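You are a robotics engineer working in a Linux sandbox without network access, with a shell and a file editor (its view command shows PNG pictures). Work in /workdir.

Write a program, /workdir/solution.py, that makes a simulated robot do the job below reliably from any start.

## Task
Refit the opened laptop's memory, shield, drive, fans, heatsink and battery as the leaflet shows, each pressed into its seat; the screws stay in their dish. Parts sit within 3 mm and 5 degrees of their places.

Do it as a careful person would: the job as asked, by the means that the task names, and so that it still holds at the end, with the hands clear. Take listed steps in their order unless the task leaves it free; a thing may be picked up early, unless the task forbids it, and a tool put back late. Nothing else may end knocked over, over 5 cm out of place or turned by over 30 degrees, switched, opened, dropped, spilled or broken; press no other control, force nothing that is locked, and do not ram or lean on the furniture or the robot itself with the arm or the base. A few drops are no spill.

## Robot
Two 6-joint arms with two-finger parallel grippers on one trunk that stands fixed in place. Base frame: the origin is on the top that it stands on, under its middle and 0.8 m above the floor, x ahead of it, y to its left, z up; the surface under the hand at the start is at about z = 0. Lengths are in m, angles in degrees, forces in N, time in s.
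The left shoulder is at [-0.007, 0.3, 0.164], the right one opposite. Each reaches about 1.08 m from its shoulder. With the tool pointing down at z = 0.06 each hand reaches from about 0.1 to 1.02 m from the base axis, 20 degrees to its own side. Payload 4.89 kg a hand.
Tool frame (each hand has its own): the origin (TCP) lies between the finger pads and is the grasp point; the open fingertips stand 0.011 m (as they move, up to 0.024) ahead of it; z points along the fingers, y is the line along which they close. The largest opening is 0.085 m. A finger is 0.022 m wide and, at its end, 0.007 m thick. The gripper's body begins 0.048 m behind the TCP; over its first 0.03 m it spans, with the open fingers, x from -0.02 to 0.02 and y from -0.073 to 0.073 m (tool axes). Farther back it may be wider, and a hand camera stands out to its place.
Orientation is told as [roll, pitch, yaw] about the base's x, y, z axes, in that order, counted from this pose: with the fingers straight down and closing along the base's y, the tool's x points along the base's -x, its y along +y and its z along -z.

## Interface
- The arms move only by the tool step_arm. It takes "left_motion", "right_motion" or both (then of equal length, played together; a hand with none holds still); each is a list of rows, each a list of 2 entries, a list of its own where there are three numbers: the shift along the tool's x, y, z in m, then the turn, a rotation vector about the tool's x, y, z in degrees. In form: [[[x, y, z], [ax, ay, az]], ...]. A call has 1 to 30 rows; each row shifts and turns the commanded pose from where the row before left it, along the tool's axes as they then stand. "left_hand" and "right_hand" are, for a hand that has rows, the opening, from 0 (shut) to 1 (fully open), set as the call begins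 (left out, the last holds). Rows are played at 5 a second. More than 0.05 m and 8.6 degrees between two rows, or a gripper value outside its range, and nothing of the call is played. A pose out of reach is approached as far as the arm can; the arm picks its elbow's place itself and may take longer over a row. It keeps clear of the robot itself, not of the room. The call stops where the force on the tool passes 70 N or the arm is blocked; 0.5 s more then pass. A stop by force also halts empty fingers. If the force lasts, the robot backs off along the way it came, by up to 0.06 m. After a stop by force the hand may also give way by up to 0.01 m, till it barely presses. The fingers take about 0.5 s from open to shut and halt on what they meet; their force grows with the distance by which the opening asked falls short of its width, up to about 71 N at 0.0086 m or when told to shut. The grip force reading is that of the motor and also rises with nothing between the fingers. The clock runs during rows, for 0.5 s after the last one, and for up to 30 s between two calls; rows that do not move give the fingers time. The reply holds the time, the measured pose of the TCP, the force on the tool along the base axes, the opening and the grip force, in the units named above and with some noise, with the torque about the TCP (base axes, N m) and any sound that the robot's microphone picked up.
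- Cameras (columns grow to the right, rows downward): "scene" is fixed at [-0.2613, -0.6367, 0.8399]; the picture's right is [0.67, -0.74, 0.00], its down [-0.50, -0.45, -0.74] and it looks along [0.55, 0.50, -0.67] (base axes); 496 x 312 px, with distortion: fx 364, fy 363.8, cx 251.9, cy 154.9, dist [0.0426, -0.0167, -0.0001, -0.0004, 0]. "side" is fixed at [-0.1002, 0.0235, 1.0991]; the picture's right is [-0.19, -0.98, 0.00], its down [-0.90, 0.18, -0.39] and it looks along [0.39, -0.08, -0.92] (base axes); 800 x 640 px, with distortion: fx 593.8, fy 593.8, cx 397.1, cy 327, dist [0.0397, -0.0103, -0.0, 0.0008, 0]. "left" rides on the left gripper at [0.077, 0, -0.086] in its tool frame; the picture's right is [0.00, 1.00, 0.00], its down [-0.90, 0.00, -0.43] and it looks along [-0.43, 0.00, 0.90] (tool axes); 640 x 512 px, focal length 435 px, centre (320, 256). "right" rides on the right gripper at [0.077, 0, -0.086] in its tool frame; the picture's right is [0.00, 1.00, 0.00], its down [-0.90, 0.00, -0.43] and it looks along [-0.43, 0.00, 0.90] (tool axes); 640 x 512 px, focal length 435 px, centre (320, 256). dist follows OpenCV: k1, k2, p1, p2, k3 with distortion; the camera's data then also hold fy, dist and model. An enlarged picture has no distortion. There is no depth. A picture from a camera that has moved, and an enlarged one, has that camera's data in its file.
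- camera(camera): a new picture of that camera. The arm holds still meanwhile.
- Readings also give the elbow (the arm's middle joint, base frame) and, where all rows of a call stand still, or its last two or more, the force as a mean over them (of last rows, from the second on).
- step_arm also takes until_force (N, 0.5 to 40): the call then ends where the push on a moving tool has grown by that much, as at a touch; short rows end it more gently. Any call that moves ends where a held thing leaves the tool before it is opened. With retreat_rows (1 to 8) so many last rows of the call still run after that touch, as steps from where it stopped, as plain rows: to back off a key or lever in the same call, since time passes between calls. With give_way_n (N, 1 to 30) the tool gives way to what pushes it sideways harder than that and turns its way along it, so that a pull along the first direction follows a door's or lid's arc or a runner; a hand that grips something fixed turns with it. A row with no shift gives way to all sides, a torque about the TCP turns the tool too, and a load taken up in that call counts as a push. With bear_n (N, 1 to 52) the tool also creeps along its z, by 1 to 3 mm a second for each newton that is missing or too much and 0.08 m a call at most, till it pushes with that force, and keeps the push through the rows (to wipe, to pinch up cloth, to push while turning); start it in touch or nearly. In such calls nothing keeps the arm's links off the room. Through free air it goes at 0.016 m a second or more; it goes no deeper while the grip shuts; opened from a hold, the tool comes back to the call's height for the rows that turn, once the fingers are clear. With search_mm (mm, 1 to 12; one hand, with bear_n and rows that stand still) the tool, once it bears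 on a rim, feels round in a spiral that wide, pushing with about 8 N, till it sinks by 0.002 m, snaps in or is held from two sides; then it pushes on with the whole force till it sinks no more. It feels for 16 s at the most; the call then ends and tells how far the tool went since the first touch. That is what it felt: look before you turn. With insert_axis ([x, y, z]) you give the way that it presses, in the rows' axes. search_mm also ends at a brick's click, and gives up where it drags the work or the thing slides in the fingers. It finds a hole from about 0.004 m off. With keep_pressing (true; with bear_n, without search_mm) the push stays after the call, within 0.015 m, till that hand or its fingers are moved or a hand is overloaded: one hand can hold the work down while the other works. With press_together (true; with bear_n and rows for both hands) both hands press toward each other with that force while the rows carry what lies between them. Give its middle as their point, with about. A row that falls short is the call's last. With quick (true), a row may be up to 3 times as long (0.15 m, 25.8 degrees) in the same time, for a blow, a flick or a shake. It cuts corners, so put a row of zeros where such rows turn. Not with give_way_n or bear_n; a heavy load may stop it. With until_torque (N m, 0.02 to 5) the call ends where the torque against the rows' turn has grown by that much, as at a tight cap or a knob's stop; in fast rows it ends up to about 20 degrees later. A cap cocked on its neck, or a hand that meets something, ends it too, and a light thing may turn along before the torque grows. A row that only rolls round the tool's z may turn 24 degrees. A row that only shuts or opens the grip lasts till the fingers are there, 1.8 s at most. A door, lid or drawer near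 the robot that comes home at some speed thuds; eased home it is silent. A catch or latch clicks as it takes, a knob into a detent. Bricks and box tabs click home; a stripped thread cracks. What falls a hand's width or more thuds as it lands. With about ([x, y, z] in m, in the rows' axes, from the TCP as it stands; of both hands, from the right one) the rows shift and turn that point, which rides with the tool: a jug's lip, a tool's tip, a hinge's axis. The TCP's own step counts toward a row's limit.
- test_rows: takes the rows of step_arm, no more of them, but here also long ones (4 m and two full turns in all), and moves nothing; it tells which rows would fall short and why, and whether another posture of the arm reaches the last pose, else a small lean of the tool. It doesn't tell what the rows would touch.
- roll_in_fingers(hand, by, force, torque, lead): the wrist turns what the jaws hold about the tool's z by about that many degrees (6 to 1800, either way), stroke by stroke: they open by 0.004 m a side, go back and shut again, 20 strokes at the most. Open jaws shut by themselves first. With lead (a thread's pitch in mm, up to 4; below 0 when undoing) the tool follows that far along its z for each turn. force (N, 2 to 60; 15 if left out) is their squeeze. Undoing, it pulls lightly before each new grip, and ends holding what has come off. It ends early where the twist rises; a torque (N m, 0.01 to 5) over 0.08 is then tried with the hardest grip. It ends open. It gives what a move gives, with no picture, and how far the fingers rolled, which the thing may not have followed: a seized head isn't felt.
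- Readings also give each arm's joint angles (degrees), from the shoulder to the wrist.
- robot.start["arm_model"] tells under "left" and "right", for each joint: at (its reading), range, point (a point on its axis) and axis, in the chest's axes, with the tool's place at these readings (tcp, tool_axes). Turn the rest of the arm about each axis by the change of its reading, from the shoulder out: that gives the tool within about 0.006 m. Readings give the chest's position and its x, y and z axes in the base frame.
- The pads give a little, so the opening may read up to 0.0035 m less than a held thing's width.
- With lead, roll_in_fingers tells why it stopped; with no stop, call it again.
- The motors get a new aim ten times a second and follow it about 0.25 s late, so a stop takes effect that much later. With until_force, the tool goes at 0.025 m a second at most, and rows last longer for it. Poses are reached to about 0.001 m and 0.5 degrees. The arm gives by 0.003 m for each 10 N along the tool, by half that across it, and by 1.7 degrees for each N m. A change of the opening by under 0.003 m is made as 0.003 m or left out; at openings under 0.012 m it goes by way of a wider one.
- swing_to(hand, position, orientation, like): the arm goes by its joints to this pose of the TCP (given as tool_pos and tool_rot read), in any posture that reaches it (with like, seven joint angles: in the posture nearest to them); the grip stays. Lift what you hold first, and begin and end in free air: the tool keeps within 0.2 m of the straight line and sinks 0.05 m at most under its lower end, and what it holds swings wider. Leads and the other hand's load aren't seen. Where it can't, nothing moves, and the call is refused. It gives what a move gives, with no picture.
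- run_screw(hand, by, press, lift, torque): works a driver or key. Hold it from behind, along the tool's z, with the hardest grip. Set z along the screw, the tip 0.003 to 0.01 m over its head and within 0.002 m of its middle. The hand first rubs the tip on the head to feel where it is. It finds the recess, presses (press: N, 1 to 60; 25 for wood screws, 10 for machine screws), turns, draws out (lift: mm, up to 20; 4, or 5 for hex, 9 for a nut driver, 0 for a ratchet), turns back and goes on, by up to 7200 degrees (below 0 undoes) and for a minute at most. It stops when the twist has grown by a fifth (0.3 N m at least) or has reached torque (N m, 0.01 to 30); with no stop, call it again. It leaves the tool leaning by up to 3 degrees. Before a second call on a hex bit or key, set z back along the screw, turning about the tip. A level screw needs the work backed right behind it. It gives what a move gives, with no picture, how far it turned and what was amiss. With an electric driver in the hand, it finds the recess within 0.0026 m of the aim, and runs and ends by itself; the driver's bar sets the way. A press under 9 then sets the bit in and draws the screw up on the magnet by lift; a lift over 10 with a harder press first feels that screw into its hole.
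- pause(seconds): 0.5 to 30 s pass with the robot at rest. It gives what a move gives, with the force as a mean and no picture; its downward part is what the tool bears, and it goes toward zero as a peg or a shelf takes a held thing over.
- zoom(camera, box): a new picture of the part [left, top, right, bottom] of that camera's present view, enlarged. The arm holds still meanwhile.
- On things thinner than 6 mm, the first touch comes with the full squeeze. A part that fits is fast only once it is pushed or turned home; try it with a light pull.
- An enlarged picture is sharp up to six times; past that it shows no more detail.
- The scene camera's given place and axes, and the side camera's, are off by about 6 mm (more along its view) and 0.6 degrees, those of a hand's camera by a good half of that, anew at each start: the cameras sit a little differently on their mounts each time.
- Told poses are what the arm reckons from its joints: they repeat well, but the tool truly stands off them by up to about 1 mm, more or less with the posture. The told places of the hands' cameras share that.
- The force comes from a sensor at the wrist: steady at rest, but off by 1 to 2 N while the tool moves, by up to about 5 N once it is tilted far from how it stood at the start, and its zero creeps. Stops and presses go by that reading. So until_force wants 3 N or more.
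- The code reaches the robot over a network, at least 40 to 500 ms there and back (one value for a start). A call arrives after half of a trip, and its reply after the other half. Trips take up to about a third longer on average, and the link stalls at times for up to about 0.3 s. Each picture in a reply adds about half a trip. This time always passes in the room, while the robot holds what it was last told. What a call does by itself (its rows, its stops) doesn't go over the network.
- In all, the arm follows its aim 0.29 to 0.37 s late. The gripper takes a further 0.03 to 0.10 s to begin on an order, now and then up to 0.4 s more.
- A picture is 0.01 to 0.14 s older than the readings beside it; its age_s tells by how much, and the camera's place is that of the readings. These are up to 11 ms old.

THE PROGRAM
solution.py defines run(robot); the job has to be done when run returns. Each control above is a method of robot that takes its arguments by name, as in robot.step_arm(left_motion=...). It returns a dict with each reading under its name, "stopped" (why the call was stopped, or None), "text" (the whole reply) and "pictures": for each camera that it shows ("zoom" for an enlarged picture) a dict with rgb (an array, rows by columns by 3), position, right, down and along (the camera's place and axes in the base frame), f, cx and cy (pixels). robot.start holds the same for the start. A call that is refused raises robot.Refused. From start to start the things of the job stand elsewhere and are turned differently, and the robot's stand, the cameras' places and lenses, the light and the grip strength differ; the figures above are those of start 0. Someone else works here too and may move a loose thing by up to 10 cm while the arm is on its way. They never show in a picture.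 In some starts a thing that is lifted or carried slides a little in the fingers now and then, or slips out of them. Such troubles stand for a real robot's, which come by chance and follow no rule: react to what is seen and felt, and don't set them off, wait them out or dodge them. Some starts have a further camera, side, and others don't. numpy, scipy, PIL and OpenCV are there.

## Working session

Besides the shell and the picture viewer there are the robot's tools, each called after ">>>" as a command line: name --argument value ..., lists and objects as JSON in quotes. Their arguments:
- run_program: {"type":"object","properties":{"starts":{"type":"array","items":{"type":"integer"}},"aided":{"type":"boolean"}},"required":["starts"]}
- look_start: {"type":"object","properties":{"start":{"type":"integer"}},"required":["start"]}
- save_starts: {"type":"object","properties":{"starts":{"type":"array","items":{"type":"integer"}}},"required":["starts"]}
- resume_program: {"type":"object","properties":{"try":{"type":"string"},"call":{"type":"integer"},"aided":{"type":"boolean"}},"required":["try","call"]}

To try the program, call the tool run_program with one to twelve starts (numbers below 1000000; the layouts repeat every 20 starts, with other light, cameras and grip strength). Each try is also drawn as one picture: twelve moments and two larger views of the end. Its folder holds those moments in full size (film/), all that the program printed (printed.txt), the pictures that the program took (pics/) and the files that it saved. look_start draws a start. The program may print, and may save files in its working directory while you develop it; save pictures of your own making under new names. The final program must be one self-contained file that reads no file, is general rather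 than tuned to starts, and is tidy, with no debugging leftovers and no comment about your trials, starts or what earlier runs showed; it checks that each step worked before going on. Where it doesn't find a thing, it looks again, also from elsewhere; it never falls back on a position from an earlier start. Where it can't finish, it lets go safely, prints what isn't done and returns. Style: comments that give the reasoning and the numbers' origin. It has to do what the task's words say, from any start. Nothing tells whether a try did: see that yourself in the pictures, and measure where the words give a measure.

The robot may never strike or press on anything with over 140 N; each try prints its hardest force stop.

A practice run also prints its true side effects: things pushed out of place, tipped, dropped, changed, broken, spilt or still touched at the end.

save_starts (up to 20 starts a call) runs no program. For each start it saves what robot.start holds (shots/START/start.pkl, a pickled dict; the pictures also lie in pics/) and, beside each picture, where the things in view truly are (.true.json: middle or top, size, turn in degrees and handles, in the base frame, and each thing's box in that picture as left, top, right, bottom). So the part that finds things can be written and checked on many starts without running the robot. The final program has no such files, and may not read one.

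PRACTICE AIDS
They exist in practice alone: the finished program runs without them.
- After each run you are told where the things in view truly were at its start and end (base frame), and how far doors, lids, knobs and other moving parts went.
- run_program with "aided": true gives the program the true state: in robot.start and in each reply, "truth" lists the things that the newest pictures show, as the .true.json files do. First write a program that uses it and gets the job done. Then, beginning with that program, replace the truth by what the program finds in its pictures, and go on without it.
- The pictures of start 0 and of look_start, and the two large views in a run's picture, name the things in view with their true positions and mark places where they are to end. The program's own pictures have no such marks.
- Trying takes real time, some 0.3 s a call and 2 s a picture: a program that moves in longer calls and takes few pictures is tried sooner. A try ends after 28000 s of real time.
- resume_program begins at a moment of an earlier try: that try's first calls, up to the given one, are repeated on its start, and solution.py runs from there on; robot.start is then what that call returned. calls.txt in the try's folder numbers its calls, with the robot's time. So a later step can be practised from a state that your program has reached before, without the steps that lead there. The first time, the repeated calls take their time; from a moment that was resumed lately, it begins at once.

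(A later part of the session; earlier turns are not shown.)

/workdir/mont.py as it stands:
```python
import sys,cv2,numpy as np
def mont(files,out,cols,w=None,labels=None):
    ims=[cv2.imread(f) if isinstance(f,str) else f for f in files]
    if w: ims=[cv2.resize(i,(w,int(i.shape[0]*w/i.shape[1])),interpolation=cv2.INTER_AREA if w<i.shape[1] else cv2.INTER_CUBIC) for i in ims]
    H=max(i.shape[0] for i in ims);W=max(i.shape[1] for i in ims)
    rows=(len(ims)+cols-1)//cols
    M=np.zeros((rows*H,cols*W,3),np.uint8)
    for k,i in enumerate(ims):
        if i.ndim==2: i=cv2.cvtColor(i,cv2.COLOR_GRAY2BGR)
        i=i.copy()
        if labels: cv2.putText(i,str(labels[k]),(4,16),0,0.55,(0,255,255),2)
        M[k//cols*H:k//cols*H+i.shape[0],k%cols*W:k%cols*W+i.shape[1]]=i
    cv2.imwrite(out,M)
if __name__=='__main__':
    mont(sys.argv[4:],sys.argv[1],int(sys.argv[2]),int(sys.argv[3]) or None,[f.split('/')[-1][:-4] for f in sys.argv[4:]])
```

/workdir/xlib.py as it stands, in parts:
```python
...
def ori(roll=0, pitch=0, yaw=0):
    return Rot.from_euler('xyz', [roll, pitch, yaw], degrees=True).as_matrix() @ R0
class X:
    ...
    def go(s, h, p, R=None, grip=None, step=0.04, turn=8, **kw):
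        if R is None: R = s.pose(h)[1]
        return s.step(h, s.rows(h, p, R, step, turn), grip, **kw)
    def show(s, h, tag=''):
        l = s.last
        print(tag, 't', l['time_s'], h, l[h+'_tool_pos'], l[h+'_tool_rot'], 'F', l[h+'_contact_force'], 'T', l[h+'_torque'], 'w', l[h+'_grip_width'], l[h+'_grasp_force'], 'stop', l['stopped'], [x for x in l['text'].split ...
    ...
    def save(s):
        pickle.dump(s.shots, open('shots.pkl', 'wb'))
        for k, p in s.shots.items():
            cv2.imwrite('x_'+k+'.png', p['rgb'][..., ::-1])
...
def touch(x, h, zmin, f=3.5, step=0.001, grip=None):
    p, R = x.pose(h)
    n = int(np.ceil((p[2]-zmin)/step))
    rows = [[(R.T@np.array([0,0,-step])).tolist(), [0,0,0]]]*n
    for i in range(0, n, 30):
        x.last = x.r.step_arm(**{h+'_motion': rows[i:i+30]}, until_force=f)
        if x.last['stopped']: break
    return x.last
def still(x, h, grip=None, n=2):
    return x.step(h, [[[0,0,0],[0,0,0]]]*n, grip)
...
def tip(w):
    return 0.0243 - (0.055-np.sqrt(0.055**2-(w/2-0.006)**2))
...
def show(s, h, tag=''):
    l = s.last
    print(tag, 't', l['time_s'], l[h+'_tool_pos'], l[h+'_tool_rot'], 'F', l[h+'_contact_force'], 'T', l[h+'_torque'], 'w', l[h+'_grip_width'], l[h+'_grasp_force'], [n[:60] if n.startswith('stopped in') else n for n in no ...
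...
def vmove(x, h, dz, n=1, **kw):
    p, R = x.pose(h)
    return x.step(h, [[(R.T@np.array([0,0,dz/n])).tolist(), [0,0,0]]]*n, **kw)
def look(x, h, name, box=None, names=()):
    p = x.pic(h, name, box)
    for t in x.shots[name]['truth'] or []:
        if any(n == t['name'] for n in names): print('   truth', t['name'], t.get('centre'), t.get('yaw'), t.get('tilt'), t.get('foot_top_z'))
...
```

>>> resume_program --try "runs/008_start4" --call 11 --aided true

```text
start 4: the program ran to its end; ended at 43 s after 22 calls; force stops 0; side effects: none; picture: runs/009_start4/film.png
truly, at the start (base frame, m): memory module middle [0.235, 0.12, 0.016], turned -90.0 degrees; memory shield middle [0.17, 0.12, 0.013], turned -90.0 degrees; teal ssd middle [0.203, 0.025, 0.016], turned 0.0 degrees; brown cooling fan middle [0.191, 0.317, 0.018], turned -90.0 degrees; black cooling fan middle [0.195, 0.227, 0.018], turned -90.0 degrees; heatsink middle [0.342, 0.181, 0.016], turned -90.0 degrees; laptop battery middle [0.474, -0.43, 0.005], turned -90.0 degrees; keyboard ribbon cable middle [0.338, -0.314, 0.009], turned to -0.0 degrees (shut 0.0, open 50.0); sensor ribbon cable middle [0.327, -0.35, 0.01], turned to -0.0 degrees (shut 0.0, open 50.0); backlight ribbon cable middle [0.326, -0.339, 0.01], turned to -0.0 degrees (shut 0.0, open 50.0); usb board ribbon cable middle [0.331, -0.38, 0.009], turned to -0.0 degrees (shut 0.0, open 50.0); red antenna lead middle [0.362, -0.503, 0.045], turned to 150.0 degrees (shut 0.0, open 150.0); touchpad ribbon cable middle [0.338, -0.276, 0.009], turned to -0.0 degrees (shut 0.0, open 50.0); keyboard connector latch middle [0.314, -0.314, 0.012], turned to -0.0 degrees (shut 0.0, open 90.0); laptop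 lid middle [0.299, -0.3, 0.003], turned to -0.0 degrees (shut 0.0, open 135.0); opened laptop middle [0.298, -0.3, 0.012], turned -90.0 degrees
truly, at the end (base frame, m): memory module middle [0.241, 0.126, 0.016], turned -78.0 degrees; memory shield middle [0.17, 0.12, 0.013], turned -90.0 degrees; teal ssd middle [0.203, 0.025, 0.016], turned 0.0 degrees; brown cooling fan middle [0.191, 0.317, 0.018], turned -90.0 degrees; black cooling fan middle [0.195, 0.227, 0.018], turned -90.0 degrees; heatsink middle [0.342, 0.181, 0.016], turned -90.0 degrees; laptop battery middle [0.474, -0.43, 0.005], turned -90.0 degrees; opened laptop middle [0.298, -0.3, 0.012], turned -90.0 degrees; laptop lid middle [0.299, -0.3, 0.003], turned to -0.0 degrees (shut 0.0, open 135.0); blue precision screwdriver middle [0.152, -0.287, 0.011], turned 1.0 degrees; touchpad connector latch middle [0.314, -0.276, 0.012], turned to -0.0 degrees (shut 0.0, open 90.0); keyboard connector latch middle [0.315, -0.314, 0.012], turned to -0.0 degrees (shut 0.0, open 90.0); audio board connector latch middle [0.314, -0.218, 0.012], turned to -0.0 degrees (shut 0.0, open 90.0); audio board ribbon cable middle [0.325, -0.217, 0.01], turned to -0.0 degrees (shut 0.0, open 50.0); touchpad ribbon cable middle [0.338, -0.276, 0.009], turned to 0.0 degrees (shut 0.0, open 50.0); backlight connector latch middle [0.315, -0.339, 0.012], turned to -0.0 degrees (shut 0.0, open 90.0)
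truly, parts that move: keyboard ribbon cable turns from 0 (shut) to 50 (open) degrees: -0 at the start, -0 to -0 on the way, 0 at the end; sensor ribbon cable turns from 0 (shut) to 50 (open) degrees: -0 at the start, -0 to -0 on the way, -0 at the end; backlight ribbon cable turns from 0 (shut) to 50 (open) degrees: -0 at the start, -0 to -0 on the way, -0 at the end; usb board ribbon cable turns from 0 (shut) to 50 (open) degrees: -0 at the start, -0 to -0 on the way, -0 at the end; red antenna lead turns from 0 (shut) to 150 (open) degrees: 150 at the start, 150 to 150 on the way, 150 at the end; touchpad ribbon cable turns from 0 (shut) to 50 (open) degrees: -0 at the start, -0 to -0 on the way, 0 at the end; keyboard connector latch turns from 0 (shut) to 90 (open) degrees: -0 at the start, -0 to -0 on the way, -0 at the end; laptop lid turns from 0 (shut) to 135 (open) degrees: -0 at the start, -0 to -0 on the way, -0 at the end
   truth memory module [0.235, 0.12, 0.016] -90.0 0 [0.015, 0.018]
grip t 18.6 [0.2351, 0.1193, 0.0314] [0.1, 0.0, 0.4] F [0.3, -0.6, 0.1] T [0.1, 0.05, -0.01] w 0.0611 0.2 []
   truth memory module [0.24, 0.127, 0.025] -74.0 29 [0.006, 0.044]
grip t 20.3 [0.2351, 0.1194, 0.0318] [0.2, 0.0, 0.3] F [0.3, 0.4, 1.7] T [0.14, 0.02, -0.02] w 0.0575 1.3 []
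   truth memory module [0.24, 0.128, 0.027] -72.0 36 [0.004, 0.049]
up t 22.1 [0.2348, 0.1195, 0.0713] [0.1, 0.0, 0.4] F [0.2, -0.2, -0.6] T [0.02, 0.02, -0.01] w 0.0571 0.1 []
   truth memory module [0.241, 0.126, 0.016] -78.0 0 [0.015, 0.018]
 t 24.2 [0.2495, -0.1002, 0.0798] [0.3, -0.1, -0.2] F [-0.1, 0.2, -0.1] T [-0.05, -0.01, -0.01] w 0.0571 0.1 []
 t 26.0 [0.2247, -0.2686, 0.0614] [0.0, -0.1, -0.1] F [-0.3, -0.2, -0.4] T [-0.01, -0.03, 0.0] w 0.0571 0.1 []
 t 27.3 [0.2257, -0.268, 0.0344] [-0.2, -0.1, -0.1] F [0.1, -0.7, -0.5] T [0.09, 0.01, 0.01] w 0.0571 0.0 []
   truth memory module [0.241, 0.126, 0.016] -78.0 0 [0.015, 0.018]
touch t 30.9 [0.2256, -0.2685, 0.0297] [-0.1, -0.1, -0.1] F [0.5, -0.6, 0.8] T [0.09, 0.05, 0.01] w 0.0571 0.1 ['stopped in row 14 (left hand): the force on the tool changed']
   truth memory module [0.241, 0.126, 0.016] -78.0 0 [0.015, 0.018]
bear 5 t 33.5 [0.2256, -0.2687, 0.0296] [0.0, 0.0, -0.1] F [-0.1, 0.1, 4.8] T [0.25, 0.1, 0.01] w 0.0575 2.1 []
   truth memory module [0.241, 0.126, 0.016] -78.0 0 [0.015, 0.018]
bear 10 t 36.1 [0.2256, -0.2688, 0.0295] [0.0, 0.0, -0.1] F [-0.8, 1.9, 9.7] T [0.29, 0.13, -0.03] w 0.058 2.5 []
   truth memory module [0.241, 0.126, 0.016] -78.0 0 [0.015, 0.018]
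bear 20 t 38.6 [0.2256, -0.2688, 0.0299] [0.0, 0.0, -0.1] F [-1.9, 4.9, 20.6] T [0.48, 0.24, 0.01] w 0.0561 6.4 []
   truth memory module [0.241, 0.126, 0.016] -78.0 0 [0.015, 0.018]
open t 41.0 [0.2255, -0.2688, 0.0299] [0.1, 0.0, -0.1] F [-0.2, -0.4, 0.0] T [0.04, -0.03, 0.0] w 0.0764 0.0 []
   truth memory module [0.241, 0.126, 0.016] -78.0 0 [0.015, 0.018]
```

View /workdir/v/a.png

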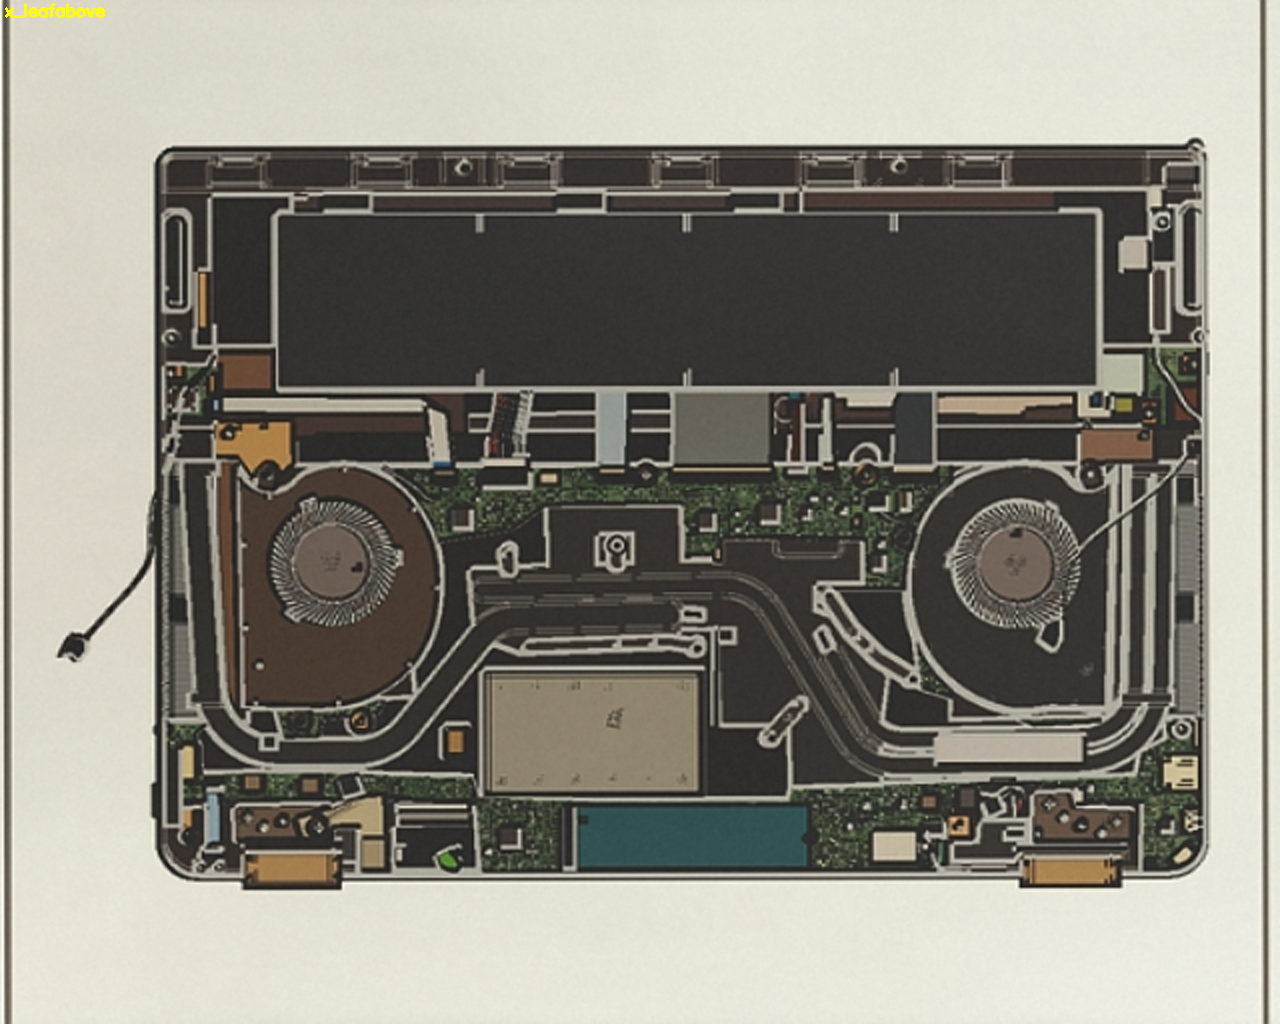

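```bash
cd /workdir; python3 mont.py v/a.png 2 0 runs/009_start4/x_{pre,g61,g57,touch}.png
```

```text
(no output)
```

View /workdir/v/a.png

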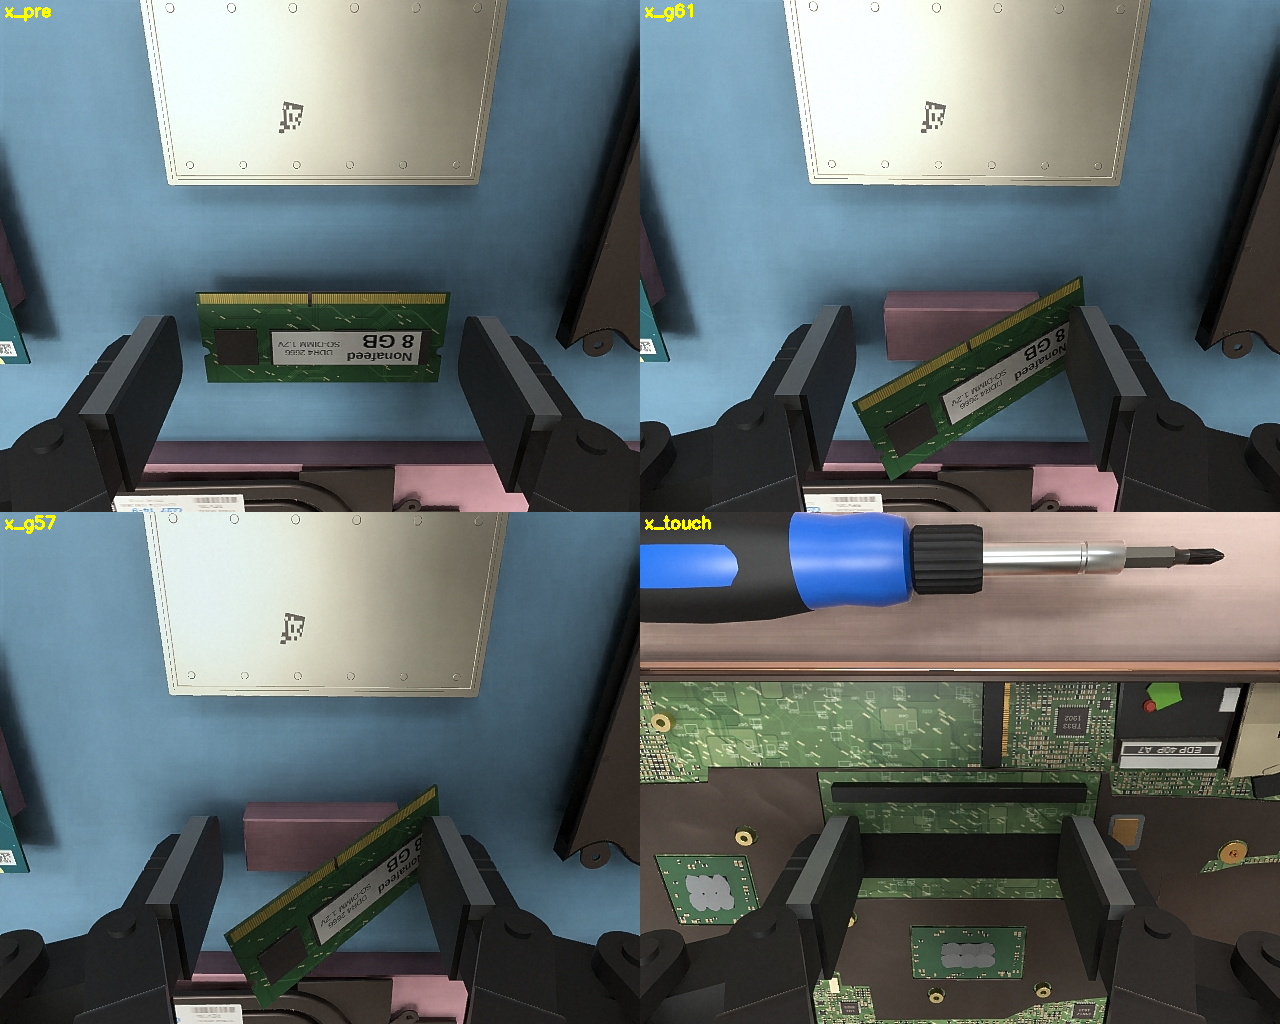

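```bash
cd /workdir; cat > e5.py <<'E'
def run(robot):
    x = X(robot); h = 'left'
    N = ['memory module']
    for zt in (0.010, 0.0115, 0.0125, 0.0133, 0.014):
        x.go(h, [0.235,0.12,zt+tip(0.066)], ori(), 0.88, step=0.01); x.show(h,'down %.4f'%zt)
        for w in (0.0665, 0.063, 0.0595):
            still(x, h, w/0.085, 4); x.show(h,'grip %.4f'%w)
        look(x, h, 'g%d'%(zt*10000), names=N)
        vmove(x, h, 0.01, 2); x.show(h, 'up')
        look(x, h, 'u%d'%(zt*10000), [160,220,480,476], names=N)
        vmove(x, h, -0.01, 4)
        still(x, h, 0.88, 4)
    x.save()
E
cat xlib.py e5.py > solution.py
```

```text
(no output)
```

>>> resume_program --try "runs/008_start4" --call 11 --aided true

```text
start 4: the program ran to its end; ended at 72 s after 45 calls; force stops 0; side effects: none; picture: runs/010_start4/film.png
truly, at the start (base frame, m): memory module middle [0.235, 0.12, 0.016], turned -90.0 degrees; memory shield middle [0.17, 0.12, 0.013], turned -90.0 degrees; teal ssd middle [0.203, 0.025, 0.016], turned 0.0 degrees; brown cooling fan middle [0.191, 0.317, 0.018], turned -90.0 degrees; black cooling fan middle [0.195, 0.227, 0.018], turned -90.0 degrees; heatsink middle [0.342, 0.181, 0.016], turned -90.0 degrees; laptop battery middle [0.474, -0.43, 0.005], turned -90.0 degrees; keyboard ribbon cable middle [0.338, -0.314, 0.009], turned to -0.0 degrees (shut 0.0, open 50.0); sensor ribbon cable middle [0.327, -0.35, 0.01], turned to -0.0 degrees (shut 0.0, open 50.0); backlight ribbon cable middle [0.326, -0.339, 0.01], turned to -0.0 degrees (shut 0.0, open 50.0); usb board ribbon cable middle [0.331, -0.38, 0.009], turned to -0.0 degrees (shut 0.0, open 50.0); red antenna lead middle [0.362, -0.503, 0.045], turned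 to 150.0 degrees (shut 0.0, open 150.0); touchpad ribbon cable middle [0.338, -0.276, 0.009], turned to -0.0 degrees (shut 0.0, open 50.0); keyboard connector latch middle [0.314, -0.314, 0.012], turned to -0.0 degrees (shut 0.0, open 90.0); laptop lid middle [0.299, -0.3, 0.003], turned to -0.0 degrees (shut 0.0, open 135.0); opened laptop middle [0.298, -0.3, 0.012], turned -90.0 degrees
truly, at the end (base frame, m): memory module middle [0.234, 0.12, 0.016], turned -90.0 degrees; memory shield middle [0.17, 0.12, 0.013], turned -90.0 degrees; teal ssd middle [0.203, 0.025, 0.016], turned 0.0 degrees; brown cooling fan middle [0.191, 0.317, 0.018], turned -90.0 degrees; black cooling fan middle [0.195, 0.227, 0.018], turned -90.0 degrees; heatsink middle [0.342, 0.181, 0.016], turned -90.0 degrees; laptop battery middle [0.474, -0.43, 0.005], turned -90.0 degrees; laptop parts rest middle [0.265, 0.175, 0.008], turned -90.0 degrees; right fan wheel middle [0.203, 0.22, 0.018], turned to 0.0 degrees (shut 0.0, open 360.0); left fan wheel middle [0.203, 0.32, 0.018], turned to -0.0 degrees (shut 0.0, open 360.0); red screwdriver middle [0.33, -0.062, 0.007], turned 98.0 degrees; white antenna lead middle [0.271, -0.104, 0.005], turned to 0.0 degrees (shut 0.0, open 150.0); bit magnetiser middle [0.435, -0.021, 0.01], turned -90.0 degrees; audio board ribbon cable middle [0.325, -0.217, 0.01], turned to -0.0 degrees (shut 0.0, open 50.0); laptop leaflet middle [0.58, -0.044, 0.133], turned -90.0 degrees; touchpad ribbon cable middle [0.338, -0.276, 0.009], turned to -0.0 degrees (shut 0.0, open 50.0)
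truly, parts that move: keyboard ribbon cable turns from 0 (shut) to 50 (open) degrees: -0 at the start, -0 to -0 on the way, -0 at the end; sensor ribbon cable turns from 0 (shut) to 50 (open) degrees: -0 at the start, -0 to -0 on the way, -0 at the end; backlight ribbon cable turns from 0 (shut) to 50 (open) degrees: -0 at the start, -0 to -0 on the way, -0 at the end; usb board ribbon cable turns from 0 (shut) to 50 (open) degrees: -0 at the start, -0 to -0 on the way, -0 at the end; red antenna lead turns from 0 (shut) to 150 (open) degrees: 150 at the start, 150 to 150 on the way, 150 at the end; touchpad ribbon cable turns from 0 (shut) to 50 (open) degrees: -0 at the start, -0 to -0 on the way, -0 at the end; keyboard connector latch turns from 0 (shut) to 90 (open) degrees: -0 at the start, -0 to -0 on the way, -0 at the end; laptop lid turns from 0 (shut) to 135 (open) degrees: -0 at the start, -0 to -0 on the way, -0 at the end
95 t 33.9 [0.2347, 0.1198, 0.0285] [0.1, 0.0, -0.1] F [0.3, -0.6, -0.3] T [0.09, 0.05, 0.01] w 0.0672 49.3 []
   truth memory module [0.235, 0.12, 0.017] -90.0 2 [0.014, 0.02]
up t 35.2 [0.2349, 0.1195, 0.0381] [0.0, 0.0, -0.1] F [0.4, -0.2, -0.5] T [0.02, 0.05, -0.01] w 0.0672 49.2 []
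   truth memory module [0.235, 0.12, 0.027] -90.0 2 [0.024, 0.029]
down 0.0125 t 39.7 [0.2345, 0.1198, 0.0298] [0.1, 0.0, -0.1] F [-0.3, -0.4, -0.1] T [0.05, -0.05, 0.01] w 0.0756 0.1 []
grip 0.0665 t 41.4 [0.2345, 0.1198, 0.0298] [0.1, 0.0, -0.1] F [-0.2, -0.4, -0.4] T [0.05, -0.03, 0.0] w 0.0672 1.2 []
grip 0.0630 t 43.2 [0.2345, 0.1198, 0.0299] [0.1, 0.0, -0.2] F [-0.6, 0.7, 1.6] T [-0.08, 0.03, -0.02] w 0.0672 26.1 []
grip 0.0595 t 44.9 [0.2345, 0.1198, 0.03] [0.1, 0.0, -0.2] F [-0.4, 0.4, 1.1] T [-0.03, 0.01, -0.01] w 0.0672 49.4 []
   truth memory module [0.234, 0.12, 0.016] -90.0 0 [0.015, 0.018]
up t 46.3 [0.2345, 0.1197, 0.0394] [0.0, 0.0, -0.2] F [0.3, -0.4, -0.7] T [0.05, 0.04, -0.01] w 0.0672 48.9 []
   truth memory module [0.234, 0.12, 0.026] -90.0 0 [0.024, 0.027]
down 0.0133 t 51.2 [0.2351, 0.12, 0.0307] [-0.4, 0.1, 0.3] F [-0.1, -0.7, -0.2] T [0.08, -0.02, 0.0] w 0.0756 0.0 []
grip 0.0665 t 52.7 [0.2351, 0.12, 0.0306] [-0.4, 0.1, 0.3] F [-0.1, -0.7, -0.2] T [0.08, -0.03, 0.0] w 0.0672 1.8 []
grip 0.0630 t 54.5 [0.235, 0.12, 0.0308] [-0.4, 0.1, 0.3] F [-0.9, 0.0, 1.2] T [0.04, -0.01, -0.02] w 0.0672 30.4 []
grip 0.0595 t 56.0 [0.2349, 0.1201, 0.0306] [-0.4, 0.1, 0.3] F [0.4, -0.4, 1.0] T [0.07, 0.11, -0.02] w 0.0672 50.0 []
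   truth memory module [0.234, 0.12, 0.016] -90.0 0 [0.015, 0.018]
up t 57.4 [0.2351, 0.1201, 0.0403] [-0.4, 0.1, 0.3] F [0.1, 0.0, -0.7] T [-0.01, 0.02, -0.01] w 0.0672 49.9 []
   truth memory module [0.234, 0.12, 0.026] -90.0 0 [0.024, 0.027]
down 0.0140 t 61.8 [0.2348, 0.12, 0.031] [0.0, 0.0, -0.2] F [0.1, -0.9, -0.6] T [0.13, 0.02, 0.0] w 0.0748 0.0 []
grip 0.0665 t 63.5 [0.2348, 0.1201, 0.0309] [0.0, 0.0, -0.2] F [0.3, -0.9, -0.7] T [0.14, 0.06, 0.0] w 0.0672 0.8 []
grip 0.0630 t 65.3 [0.2349, 0.12, 0.0318] [0.0, 0.1, -0.2] F [-0.1, -0.6, -0.5] T [0.09, 0.0, 0.0] w 0.0672 30.7 []
grip 0.0595 t 66.8 [0.2349, 0.12, 0.0318] [0.0, 0.1, -0.2] F [0.2, -0.8, -0.5] T [0.12, 0.03, -0.01] w 0.0672 49.0 []
   truth memory module [0.234, 0.12, 0.017] -90.0 0 [0.016, 0.019]
up t 68.2 [0.2348, 0.1202, 0.041] [0.1, 0.1, -0.2] F [0.7, -0.4, -1.1] T [0.06, 0.09, -0.01] w 0.0672 49.7 []
   truth memory module [0.234, 0.12, 0.026] -90.0 0 [0.025, 0.028]
```

```bash
cd /workdir; cat > e5.py <<'E'
def run(robot):
    x = X(robot); h = 'left'
    N = ['memory module']
    x.go(h, [0.235,0.12,0.013+tip(0.066)], ori(), 0.88, step=0.01); x.show(h,'down')
    for w in (0.0665, 0.062):
        still(x, h, w/0.085, 4); x.show(h,'grip')
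    vmove(x, h, 0.04, 4); x.show(h, 'up')
    x.go(h, [0.25,-0.1,0.08], ori()); x.show(h)
    x.go(h, [0.2255,-0.2687,0.06], ori()); x.show(h)
    x.go(h, [0.2255,-0.2687,0.034], ori(), step=0.01); x.show(h)
    look(x, h, 'hover', names=N)
    touch(x, h, 0.02, step=0.0005); x.show(h, 'touch')
    look(x, h, 'touch', names=N)
    still(x, h, 0.9, 4); x.show(h, 'open')
    vmove(x, h, 0.02, 3)
    look(x, h, 'after', names=N)
    still(x, h, 0.0, 4)
    touch(x, h, 0.02, step=0.001); x.show(h, 'touch')
    for f in (5,10,15,20,30,45):
        x.last = robot.step_arm(left_motion=[[[0,0,0],[0,0,0]]]*8, bear_n=f); x.show(h, 'bear %d'%f)
        look(x, h, 'bear%d'%f, names=N)
    vmove(x, h, 0.02, 3, grip=1)
    look(x, h, 'after2', names=N)
    x.save()
E
cat xlib.py e5.py > solution.py
```

```text
(no output)
```

>>> resume_program --try "runs/008_start4" --call 11 --aided true

```text
start 4: the program ran to its end; ended at 59 s after 29 calls; force stops 0; side effects: none; picture: runs/011_start4/film.png
truly, at the start (base frame, m): memory module middle [0.235, 0.12, 0.016], turned -90.0 degrees; memory shield middle [0.17, 0.12, 0.013], turned -90.0 degrees; teal ssd middle [0.203, 0.025, 0.016], turned 0.0 degrees; brown cooling fan middle [0.191, 0.317, 0.018], turned -90.0 degrees; black cooling fan middle [0.195, 0.227, 0.018], turned -90.0 degrees; heatsink middle [0.342, 0.181, 0.016], turned -90.0 degrees; laptop battery middle [0.474, -0.43, 0.005], turned -90.0 degrees; keyboard ribbon cable middle [0.338, -0.314, 0.009], turned to -0.0 degrees (shut 0.0, open 50.0); sensor ribbon cable middle [0.327, -0.35, 0.01], turned to -0.0 degrees (shut 0.0, open 50.0); backlight ribbon cable middle [0.326, -0.339, 0.01], turned to -0.0 degrees (shut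 0.0, open 50.0); usb board ribbon cable middle [0.331, -0.38, 0.009], turned to -0.0 degrees (shut 0.0, open 50.0); red antenna lead middle [0.362, -0.503, 0.045], turned to 150.0 degrees (shut 0.0, open 150.0); touchpad ribbon cable middle [0.338, -0.276, 0.009], turned to -0.0 degrees (shut 0.0, open 50.0); keyboard connector latch middle [0.314, -0.314, 0.012], turned to -0.0 degrees (shut 0.0, open 90.0); laptop lid middle [0.299, -0.3, 0.003], turned to -0.0 degrees (shut 0.0, open 135.0); opened laptop middle [0.298, -0.3, 0.012], turned -90.0 degrees
truly, at the end (base frame, m): memory module middle [0.248, -0.1, 0.011], turned -82.0 degrees; memory shield middle [0.17, 0.12, 0.013], turned -90.0 degrees; teal ssd middle [0.203, 0.025, 0.016], turned 0.0 degrees; brown cooling fan middle [0.191, 0.317, 0.018], turned -90.0 degrees; heatsink middle [0.342, 0.181, 0.016], turned -90.0 degrees; laptop battery middle [0.474, -0.43, 0.005], turned -90.0 degrees; opened laptop middle [0.298, -0.3, 0.012], turned -90.0 degrees; laptop lid middle [0.299, -0.3, 0.003], turned to -0.0 degrees (shut 0.0, open 135.0); blue precision screwdriver middle [0.152, -0.287, 0.011], turned 1.0 degrees; keyboard connector latch middle [0.315, -0.314, 0.012], turned to -0.0 degrees (shut 0.0, open 90.0); audio board ribbon cable middle [0.325, -0.217, 0.01], turned to -0.0 degrees (shut 0.0, open 50.0); touchpad ribbon cable middle [0.338, -0.276, 0.009], turned to -0.0 degrees (shut 0.0, open 50.0); keyboard ribbon cable middle [0.338, -0.314, 0.009], turned to -0.0 degrees (shut 0.0, open 50.0); backlight ribbon cable middle [0.326, -0.339, 0.01], turned to -0.0 degrees (shut 0.0, open 50.0); sensor ribbon cable middle [0.327, -0.35, 0.01], turned to -0.0 degrees (shut 0.0, open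 50.0); usb board ribbon cable middle [0.331, -0.38, 0.009], turned to -0.0 degrees (shut 0.0, open 50.0)
truly, parts that move: keyboard ribbon cable turns from 0 (shut) to 50 (open) degrees: -0 at the start, -0 to -0 on the way, -0 at the end; sensor ribbon cable turns from 0 (shut) to 50 (open) degrees: -0 at the start, -0 to -0 on the way, -0 at the end; backlight ribbon cable turns from 0 (shut) to 50 (open) degrees: -0 at the start, -0 to -0 on the way, -0 at the end; usb board ribbon cable turns from 0 (shut) to 50 (open) degrees: -0 at the start, -0 to -0 on the way, -0 at the end; red antenna lead turns from 0 (shut) to 150 (open) degrees: 150 at the start, 150 to 150 on the way, 150 at the end; touchpad ribbon cable turns from 0 (shut) to 50 (open) degrees: -0 at the start, -0 to -0 on the way, -0 at the end; keyboard connector latch turns from 0 (shut) to 90 (open) degrees: -0 at the start, -0 to -0 on the way, -0 at the end; laptop lid turns from 0 (shut) to 135 (open) degrees: -0 at the start, -0 to -0 on the way, -0 at the end
, 0.3] F [0.2, -0.5, 0.3] T [0.07, 0.03, 0.01] w 0.0672 28.3 []
up t 23.2 [0.2352, 0.1203, 0.0704] [0.1, 0.0, 0.3] F [0.9, 0.0, -1.0] T [-0.02, 0.13, -0.01] w 0.0672 29.1 []
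STOP stopped in row 6 (left hand): the held thing left the tool; the commanded pose is now the measured one
 t 25.4 [0.2495, -0.0998, 0.0799] [-0.2, 0.0, -0.1] F [0.3, -0.1, 0.0] T [0.02, 0.05, 0.0] w 0.0552 0.1 ['stopped in row 6 (left hand): the held thing left the tool; ']
 t 27.1 [0.2243, -0.2689, 0.0593] [0.2, 0.0, -0.1] F [0.1, -0.6, -1.0] T [0.06, 0.03, 0.01] w 0.0628 0.1 []
 t 28.5 [0.2262, -0.269, 0.0348] [0.0, 0.0, -0.1] F [0.2, -0.4, 0.3] T [0.06, 0.03, 0.0] w 0.0628 0.0 []
   truth memory module [0.248, -0.101, 0.011] -81.0 19 [-0.001, 0.023]
touch t 32.8 [0.2259, -0.2687, 0.0282] [0.0, 0.0, -0.1] F [0.1, -0.6, 0.5] T [0.06, -0.01, 0.01] w 0.0628 0.0 ['stopped in row 17 (left hand): the force on the tool changed']
   truth memory module [0.248, -0.101, 0.011] -81.0 19 [-0.001, 0.023]
open t 34.8 [0.2259, -0.2687, 0.0282] [0.0, 0.0, -0.1] F [0.4, 0.0, 0.3] T [0.0, 0.05, 0.01] w 0.0769 0.1 []
   truth memory module [0.248, -0.101, 0.011] -81.0 19 [-0.001, 0.023]
touch t 42.5 [0.2264, -0.2691, 0.034] [0.0, 0.0, -0.1] F [0.5, -0.1, 0.2] T [-0.01, 0.06, 0.01] w 0.0 39.4 ['stopped in row 18 (left hand): the force on the tool changed']
bear 5 t 44.8 [0.2264, -0.2691, 0.0339] [0.0, 0.0, -0.1] F [0.0, 1.2, 4.2] T [0.04, 0.06, 0.0] w 0.0 40.2 []
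   truth memory module [0.248, -0.101, 0.011] -81.0 19 [-0.001, 0.023]
bear 10 t 47.4 [0.2264, -0.2692, 0.034] [0.0, 0.0, -0.1] F [-0.5, 2.4, 8.8] T [0.08, 0.17, 0.0] w 0.0 39.6 []
   truth memory module [0.248, -0.101, 0.011] -81.0 19 [-0.001, 0.023]
bear 15 t 49.9 [0.2264, -0.2693, 0.0339] [0.0, 0.0, -0.1] F [-0.7, 4.4, 13.5] T [0.1, 0.25, -0.03] w 0.0 39.2 []
   truth memory module [0.248, -0.101, 0.011] -81.0 19 [-0.001, 0.023]
bear 20 t 52.5 [0.2265, -0.2693, 0.0339] [0.0, 0.0, -0.1] F [-1.1, 6.4, 20.0] T [0.18, 0.31, -0.01] w 0.0 41.3 []
   truth memory module [0.248, -0.101, 0.011] -81.0 19 [-0.001, 0.023]
bear 30 t 55.1 [0.2265, -0.2694, 0.034] [-0.1, 0.0, -0.1] F [-4.8, 6.5, 30.7] T [0.28, -0.13, -0.02] w 0.0 40.0 []
   truth memory module [0.248, -0.1, 0.011] -81.0 19 [-0.001, 0.023]
bear 45 t 57.6 [0.2265, -0.2695, 0.0339] [0.0, 0.0, -0.1] F [-7.7, 11.4, 45.5] T [0.4, -0.31, -0.03] w 0.0 39.2 []
   truth memory module [0.248, -0.1, 0.011] -81.0 19 [-0.001, 0.023]
   truth memory module [0.248, -0.1, 0.011] -82.0 19 [-0.001, 0.023]
```

```bash
cd /workdir; cat > e5.py <<'E'
def run(robot):
    x = X(robot); h = 'left'
    N = ['memory module']
    for zt, w2 in ((0.011,0.062),(0.013,0.059),(0.013,0.062)):
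        x.go(h, [0.235,0.12,zt+tip(0.066)], ori(), 0.88, step=0.01)
        for w in (0.0665, w2):
            still(x, h, w/0.085, 4)
        x.show(h,'grip %.4f'%zt)
        vmove(x, h, 0.04, 4)
        for st in (0.015, 0.04):
            for P in ([0.25,-0.1,0.08],[0.235,0.12,0.06]):
                x.go(h, P, ori(), step=st)
                look(x, h, 'c%d'%len(x.shots), [160,220,480,476], names=N)
                if x.last['stopped']: x.save(); return
        x.go(h, [0.235,0.12,0.036], ori(), step=0.01)
        x.go(h, [0.235,0.12,zt+tip(0.066)], ori(), step=0.003)
        still(x, h, 0.88, 4)
    x.save()
E
cat xlib.py e5.py > solution.py
```

```text
(no output)
```

>>> resume_program --try "runs/008_start4" --call 11 --aided true

```text
start 4: the program ran to its end; ended at 85 s after 45 calls; force stops 0; side effects: none; picture: runs/012_start4/film.png
truly, at the start (base frame, m): memory module middle [0.235, 0.12, 0.016], turned -90.0 degrees; memory shield middle [0.17, 0.12, 0.013], turned -90.0 degrees; teal ssd middle [0.203, 0.025, 0.016], turned 0.0 degrees; brown cooling fan middle [0.191, 0.317, 0.018], turned -90.0 degrees; black cooling fan middle [0.195, 0.227, 0.018], turned -90.0 degrees; heatsink middle [0.342, 0.181, 0.016], turned -90.0 degrees; laptop battery middle [0.474, -0.43, 0.005], turned -90.0 degrees; keyboard ribbon cable middle [0.338, -0.314, 0.009], turned to -0.0 degrees (shut 0.0, open 50.0); sensor ribbon cable middle [0.327, -0.35, 0.01], turned to -0.0 degrees (shut 0.0, open 50.0); backlight ribbon cable middle [0.326, -0.339, 0.01], turned to -0.0 degrees (shut 0.0, open 50.0); usb board ribbon cable middle [0.331, -0.38, 0.009], turned to -0.0 degrees (shut 0.0, open 50.0); red antenna lead middle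 [0.362, -0.503, 0.045], turned to 150.0 degrees (shut 0.0, open 150.0); touchpad ribbon cable middle [0.338, -0.276, 0.009], turned to -0.0 degrees (shut 0.0, open 50.0); keyboard connector latch middle [0.314, -0.314, 0.012], turned to -0.0 degrees (shut 0.0, open 90.0); laptop lid middle [0.299, -0.3, 0.003], turned to -0.0 degrees (shut 0.0, open 135.0); opened laptop middle [0.298, -0.3, 0.012], turned -90.0 degrees
truly, at the end (base frame, m): memory module middle [0.234, 0.12, 0.016], turned -90.0 degrees; memory shield middle [0.17, 0.12, 0.013], turned -90.0 degrees; teal ssd middle [0.203, 0.025, 0.016], turned 0.0 degrees; brown cooling fan middle [0.191, 0.317, 0.018], turned -90.0 degrees; black cooling fan middle [0.195, 0.227, 0.018], turned -90.0 degrees; heatsink middle [0.342, 0.181, 0.016], turned -90.0 degrees; laptop battery middle [0.474, -0.43, 0.005], turned -90.0 degrees; laptop parts rest middle [0.265, 0.175, 0.008], turned -90.0 degrees; right fan wheel middle [0.203, 0.22, 0.018], turned to 0.0 degrees (shut 0.0, open 360.0); left fan wheel middle [0.203, 0.32, 0.018], turned to -0.0 degrees (shut 0.0, open 360.0); red screwdriver middle [0.33, -0.062, 0.007], turned 98.0 degrees; white antenna lead middle [0.271, -0.104, 0.005], turned to 0.0 degrees (shut 0.0, open 150.0); bit magnetiser middle [0.435, -0.021, 0.01], turned -90.0 degrees; audio board ribbon cable middle [0.325, -0.217, 0.01], turned to -0.0 degrees (shut 0.0, open 50.0); laptop leaflet middle [0.58, -0.044, 0.133], turned -90.0 degrees; touchpad ribbon cable middle [0.338, -0.276, 0.009], turned to -0.0 degrees (shut 0.0, open 50.0)
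truly, parts that move: keyboard ribbon cable turns from 0 (shut) to 50 (open) degrees: -0 at the start, -0 to -0 on the way, -0 at the end; sensor ribbon cable turns from 0 (shut) to 50 (open) degrees: -0 at the start, -0 to -0 on the way, -0 at the end; backlight ribbon cable turns from 0 (shut) to 50 (open) degrees: -0 at the start, -0 to -0 on the way, -0 at the end; usb board ribbon cable turns from 0 (shut) to 50 (open) degrees: -0 at the start, -0 to -0 on the way, -0 at the end; red antenna lead turns from 0 (shut) to 150 (open) degrees: 150 at the start, 150 to 150 on the way, 150 at the end; touchpad ribbon cable turns from 0 (shut) to 50 (open) degrees: -0 at the start, -0 to -0 on the way, -0 at the end; keyboard connector latch turns from 0 (shut) to 90 (open) degrees: -0 at the start, -0 to -0 on the way, -0 at the end; laptop lid turns from 0 (shut) to 135 (open) degrees: -0 at the start, -0 to -0 on the way, -0 at the end
grip 0.0110 t 21.6 [0.2351, 0.1207, 0.0283] [0.1, 0.0, 0.3] F [0.1, -0.9, -0.2] T [0.11, 0.0, 0.02] w 0.0672 28.6 []
   truth memory module [0.25, -0.1, 0.069] -90.0 0 [0.067, 0.07]
   truth memory module [0.235, 0.121, 0.049] -90.0 0 [0.047, 0.05]
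   truth memory module [0.25, -0.1, 0.067] -90.0 0 [0.065, 0.069]
   truth memory module [0.235, 0.12, 0.048] -90.0 0 [0.047, 0.05]
grip 0.0130 t 44.3 [0.2351, 0.1203, 0.0302] [0.0, -0.1, 0.3] F [-0.5, 0.2, 0.5] T [0.02, -0.04, -0.01] w 0.0672 45.4 []
   truth memory module [0.25, -0.1, 0.067] -91.0 0 [0.065, 0.068]
   truth memory module [0.235, 0.12, 0.046] -91.0 0 [0.045, 0.048]
   truth memory module [0.25, -0.1, 0.067] -91.0 0 [0.065, 0.068]
   truth memory module [0.234, 0.12, 0.045] -90.0 0 [0.044, 0.047]
grip 0.0130 t 66.8 [0.2357, 0.12, 0.0303] [-0.1, 0.0, -0.2] F [0.1, -0.4, 0.2] T [0.04, 0.02, 0.01] w 0.0672 30.1 []
   truth memory module [0.249, -0.1, 0.065] -90.0 0 [0.064, 0.067]
   truth memory module [0.233, 0.12, 0.046] -90.0 0 [0.045, 0.048]
   truth memory module [0.248, -0.1, 0.067] -90.0 0 [0.065, 0.068]
   truth memory module [0.234, 0.12, 0.046] -90.0 0 [0.044, 0.047]
```

```bash
cd /workdir; cat > e5.py <<'E'
def run(robot):
    x = X(robot); h = 'left'
    N = ['memory module']
    x.go(h, [0.235,0.12,0.0125+tip(0.066)], ori(), 0.88, step=0.01)
    for w in (0.0665, 0.061):
        still(x, h, w/0.085, 4)
    x.show(h,'grip')
    vmove(x, h, 0.04, 4)
    x.go(h, [0.2255,-0.2687,0.06], ori(), step=0.02)
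    x.go(h, [0.2255,-0.2687,0.034], ori(), step=0.01); x.show(h)
    look(x, h, 'hover', names=N)
    touch(x, h, 0.02, step=0.0005); x.show(h, 'touch')
    look(x, h, 'touch', names=N)
    still(x, h, 0.9, 4); x.show(h, 'open')
    vmove(x, h, 0.02, 3)
    look(x, h, 'after', names=N)
    still(x, h, 0.0, 4)
    touch(x, h, 0.02, step=0.001); x.show(h, 'touch')
    for f in (5,10,15,20,30,45):
        x.last = robot.step_arm(left_motion=[[[0,0,0],[0,0,0]]]*8, bear_n=f); x.show(h, 'bear %d'%f)
        look(x, h, 'bear%d'%f, names=N)
    vmove(x, h, 0.02, 3, grip=1)
    look(x, h, 'after2', names=N)
    x.save()
E
cat xlib.py e5.py > solution.py
```

```text
(no output)
```

>>> resume_program --try "runs/008_start4" --call 11 --aided true

```text
start 4: the program ran to its end; ended at 59 s after 28 calls; force stops 0; side effects: none; picture: runs/013_start4/film.png
truly, at the start (base frame, m): memory module middle [0.235, 0.12, 0.016], turned -90.0 degrees; memory shield middle [0.17, 0.12, 0.013], turned -90.0 degrees; teal ssd middle [0.203, 0.025, 0.016], turned 0.0 degrees; brown cooling fan middle [0.191, 0.317, 0.018], turned -90.0 degrees; black cooling fan middle [0.195, 0.227, 0.018], turned -90.0 degrees; heatsink middle [0.342, 0.181, 0.016], turned -90.0 degrees; laptop battery middle [0.474, -0.43, 0.005], turned -90.0 degrees; keyboard ribbon cable middle [0.338, -0.314, 0.009], turned to -0.0 degrees (shut 0.0, open 50.0); sensor ribbon cable middle [0.327, -0.35, 0.01], turned to -0.0 degrees (shut 0.0, open 50.0); backlight ribbon cable middle [0.326, -0.339, 0.01], turned to -0.0 degrees (shut 0.0, open 50.0); usb board ribbon cable middle [0.331, -0.38, 0.009], turned to -0.0 degrees (shut 0.0, open 50.0); red antenna lead middle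 [0.362, -0.503, 0.045], turned to 150.0 degrees (shut 0.0, open 150.0); touchpad ribbon cable middle [0.338, -0.276, 0.009], turned to -0.0 degrees (shut 0.0, open 50.0); keyboard connector latch middle [0.314, -0.314, 0.012], turned to -0.0 degrees (shut 0.0, open 90.0); laptop lid middle [0.299, -0.3, 0.003], turned to -0.0 degrees (shut 0.0, open 135.0); opened laptop middle [0.298, -0.3, 0.012], turned -90.0 degrees
truly, at the end (base frame, m): memory module middle [0.227, -0.269, 0.012], turned -90.0 degrees; memory shield middle [0.17, 0.12, 0.013], turned -90.0 degrees; teal ssd middle [0.203, 0.025, 0.016], turned 0.0 degrees; brown cooling fan middle [0.191, 0.317, 0.018], turned -90.0 degrees; heatsink middle [0.342, 0.181, 0.016], turned -90.0 degrees; laptop battery middle [0.474, -0.43, 0.005], turned -90.0 degrees; opened laptop middle [0.298, -0.3, 0.012], turned -90.0 degrees; laptop lid middle [0.299, -0.3, 0.003], turned to -0.0 degrees (shut 0.0, open 135.0); blue precision screwdriver middle [0.152, -0.287, 0.011], turned 1.0 degrees; touchpad connector latch middle [0.314, -0.276, 0.012], turned to -0.0 degrees (shut 0.0, open 90.0); keyboard connector latch middle [0.315, -0.314, 0.012], turned to -0.0 degrees (shut 0.0, open 90.0); audio board connector latch middle [0.314, -0.218, 0.012], turned to -0.0 degrees (shut 0.0, open 90.0); audio board ribbon cable middle [0.325, -0.217, 0.01], turned to -0.0 degrees (shut 0.0, open 50.0); touchpad ribbon cable middle [0.338, -0.276, 0.009], turned to -0.0 degrees (shut 0.0, open 50.0); backlight connector latch middle [0.315, -0.339, 0.012], turned to -0.0 degrees (shut 0.0, open 90.0); sensor connector latch middle [0.315, -0.35, 0.012], turned to -0.0 degrees (shut 0.0, open 90.0)
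truly, parts that move: keyboard ribbon cable turns from 0 (shut) to 50 (open) degrees: -0 at the start, -0 to -0 on the way, -0 at the end; sensor ribbon cable turns from 0 (shut) to 50 (open) degrees: -0 at the start, -0 to -0 on the way, -0 at the end; backlight ribbon cable turns from 0 (shut) to 50 (open) degrees: -0 at the start, -0 to -0 on the way, -0 at the end; usb board ribbon cable turns from 0 (shut) to 50 (open) degrees: -0 at the start, -0 to -0 on the way, -0 at the end; red antenna lead turns from 0 (shut) to 150 (open) degrees: 150 at the start, 150 to 150 on the way, 150 at the end; touchpad ribbon cable turns from 0 (shut) to 50 (open) degrees: -0 at the start, -0 to -0 on the way, -0 at the end; keyboard connector latch turns from 0 (shut) to 90 (open) degrees: -0 at the start, -0 to -0 on the way, -0 at the end; laptop lid turns from 0 (shut) to 135 (open) degrees: -0 at the start, -0 to -0 on the way, -0 at the end
grip t 21.6 [0.2351, 0.1206, 0.0294] [0.1, 0.0, 0.3] F [0.0, -0.3, 0.5] T [0.04, 0.03, 0.01] w 0.0672 44.6 []
 t 29.3 [0.2262, -0.2693, 0.0333] [-0.2, 0.0, -0.1] F [0.7, -0.6, 0.2] T [0.09, 0.1, 0.0] w 0.0672 45.5 []
   truth memory module [0.226, -0.269, 0.021] -90.0 0 [0.019, 0.022]
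touch t 33.6 [0.2263, -0.2691, 0.0275] [0.0, 0.0, -0.1] F [0.6, -0.2, 0.3] T [0.04, 0.04, 0.01] w 0.0672 45.1 ['stopped in row 17 (left hand): the force on the tool changed']
   truth memory module [0.226, -0.269, 0.015] -90.0 0 [0.013, 0.016]
open t 35.6 [0.2263, -0.2691, 0.0275] [0.0, 0.0, -0.1] F [0.6, 0.0, -0.4] T [0.0, 0.09, 0.01] w 0.0769 0.0 []
   truth memory module [0.226, -0.269, 0.013] -90.0 0 [0.012, 0.015]
touch t 42.1 [0.2262, -0.2692, 0.0386] [0.0, 0.0, -0.1] F [0.4, -0.3, 0.2] T [0.02, 0.05, 0.01] w 0.0 41.2 ['stopped in row 12 (left hand): the force on the tool changed']
bear 5 t 44.4 [0.2264, -0.2694, 0.0384] [0.0, -0.1, -0.1] F [0.3, 0.9, 5.0] T [0.07, 0.05, 0.01] w 0.0 40.8 []
   truth memory module [0.227, -0.269, 0.013] -90.0 0 [0.012, 0.015]
bear 10 t 47.0 [0.2266, -0.2695, 0.0383] [0.0, -0.1, -0.1] F [-0.7, 2.6, 9.3] T [0.11, 0.04, 0.01] w 0.0 40.5 []
   truth memory module [0.227, -0.269, 0.013] -90.0 0 [0.012, 0.015]
bear 15 t 49.5 [0.2266, -0.2695, 0.0381] [0.0, -0.1, -0.1] F [-1.6, 4.7, 15.7] T [0.13, 0.07, 0.01] w 0.0 41.3 []
   truth memory module [0.227, -0.27, 0.013] -90.0 0 [0.012, 0.015]
bear 20 t 52.1 [0.2267, -0.2695, 0.0379] [-0.2, -0.1, -0.1] F [-1.9, 4.1, 21.2] T [0.15, 0.1, 0.01] w 0.0 41.0 []
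   truth memory module [0.227, -0.27, 0.013] -90.0 0 [0.012, 0.015]
bear 30 t 54.6 [0.2266, -0.2696, 0.0378] [-0.3, -0.3, -0.1] F [-1.2, 6.2, 29.9] T [0.2, 0.07, 0.01] w 0.0 40.9 []
   truth memory module [0.227, -0.27, 0.013] -90.0 0 [0.012, 0.014]
bear 45 t 57.2 [0.2264, -0.2689, 0.0365] [-0.1, -0.2, -0.1] F [-5.0, 14.2, 44.4] T [0.36, 0.17, 0.02] w 0.0 41.1 ['heard: snap']
   truth memory module [0.227, -0.269, 0.012] -90.0 0 [0.011, 0.013]
   truth memory module [0.227, -0.269, 0.012] -90.0 0 [0.011, 0.013]
```

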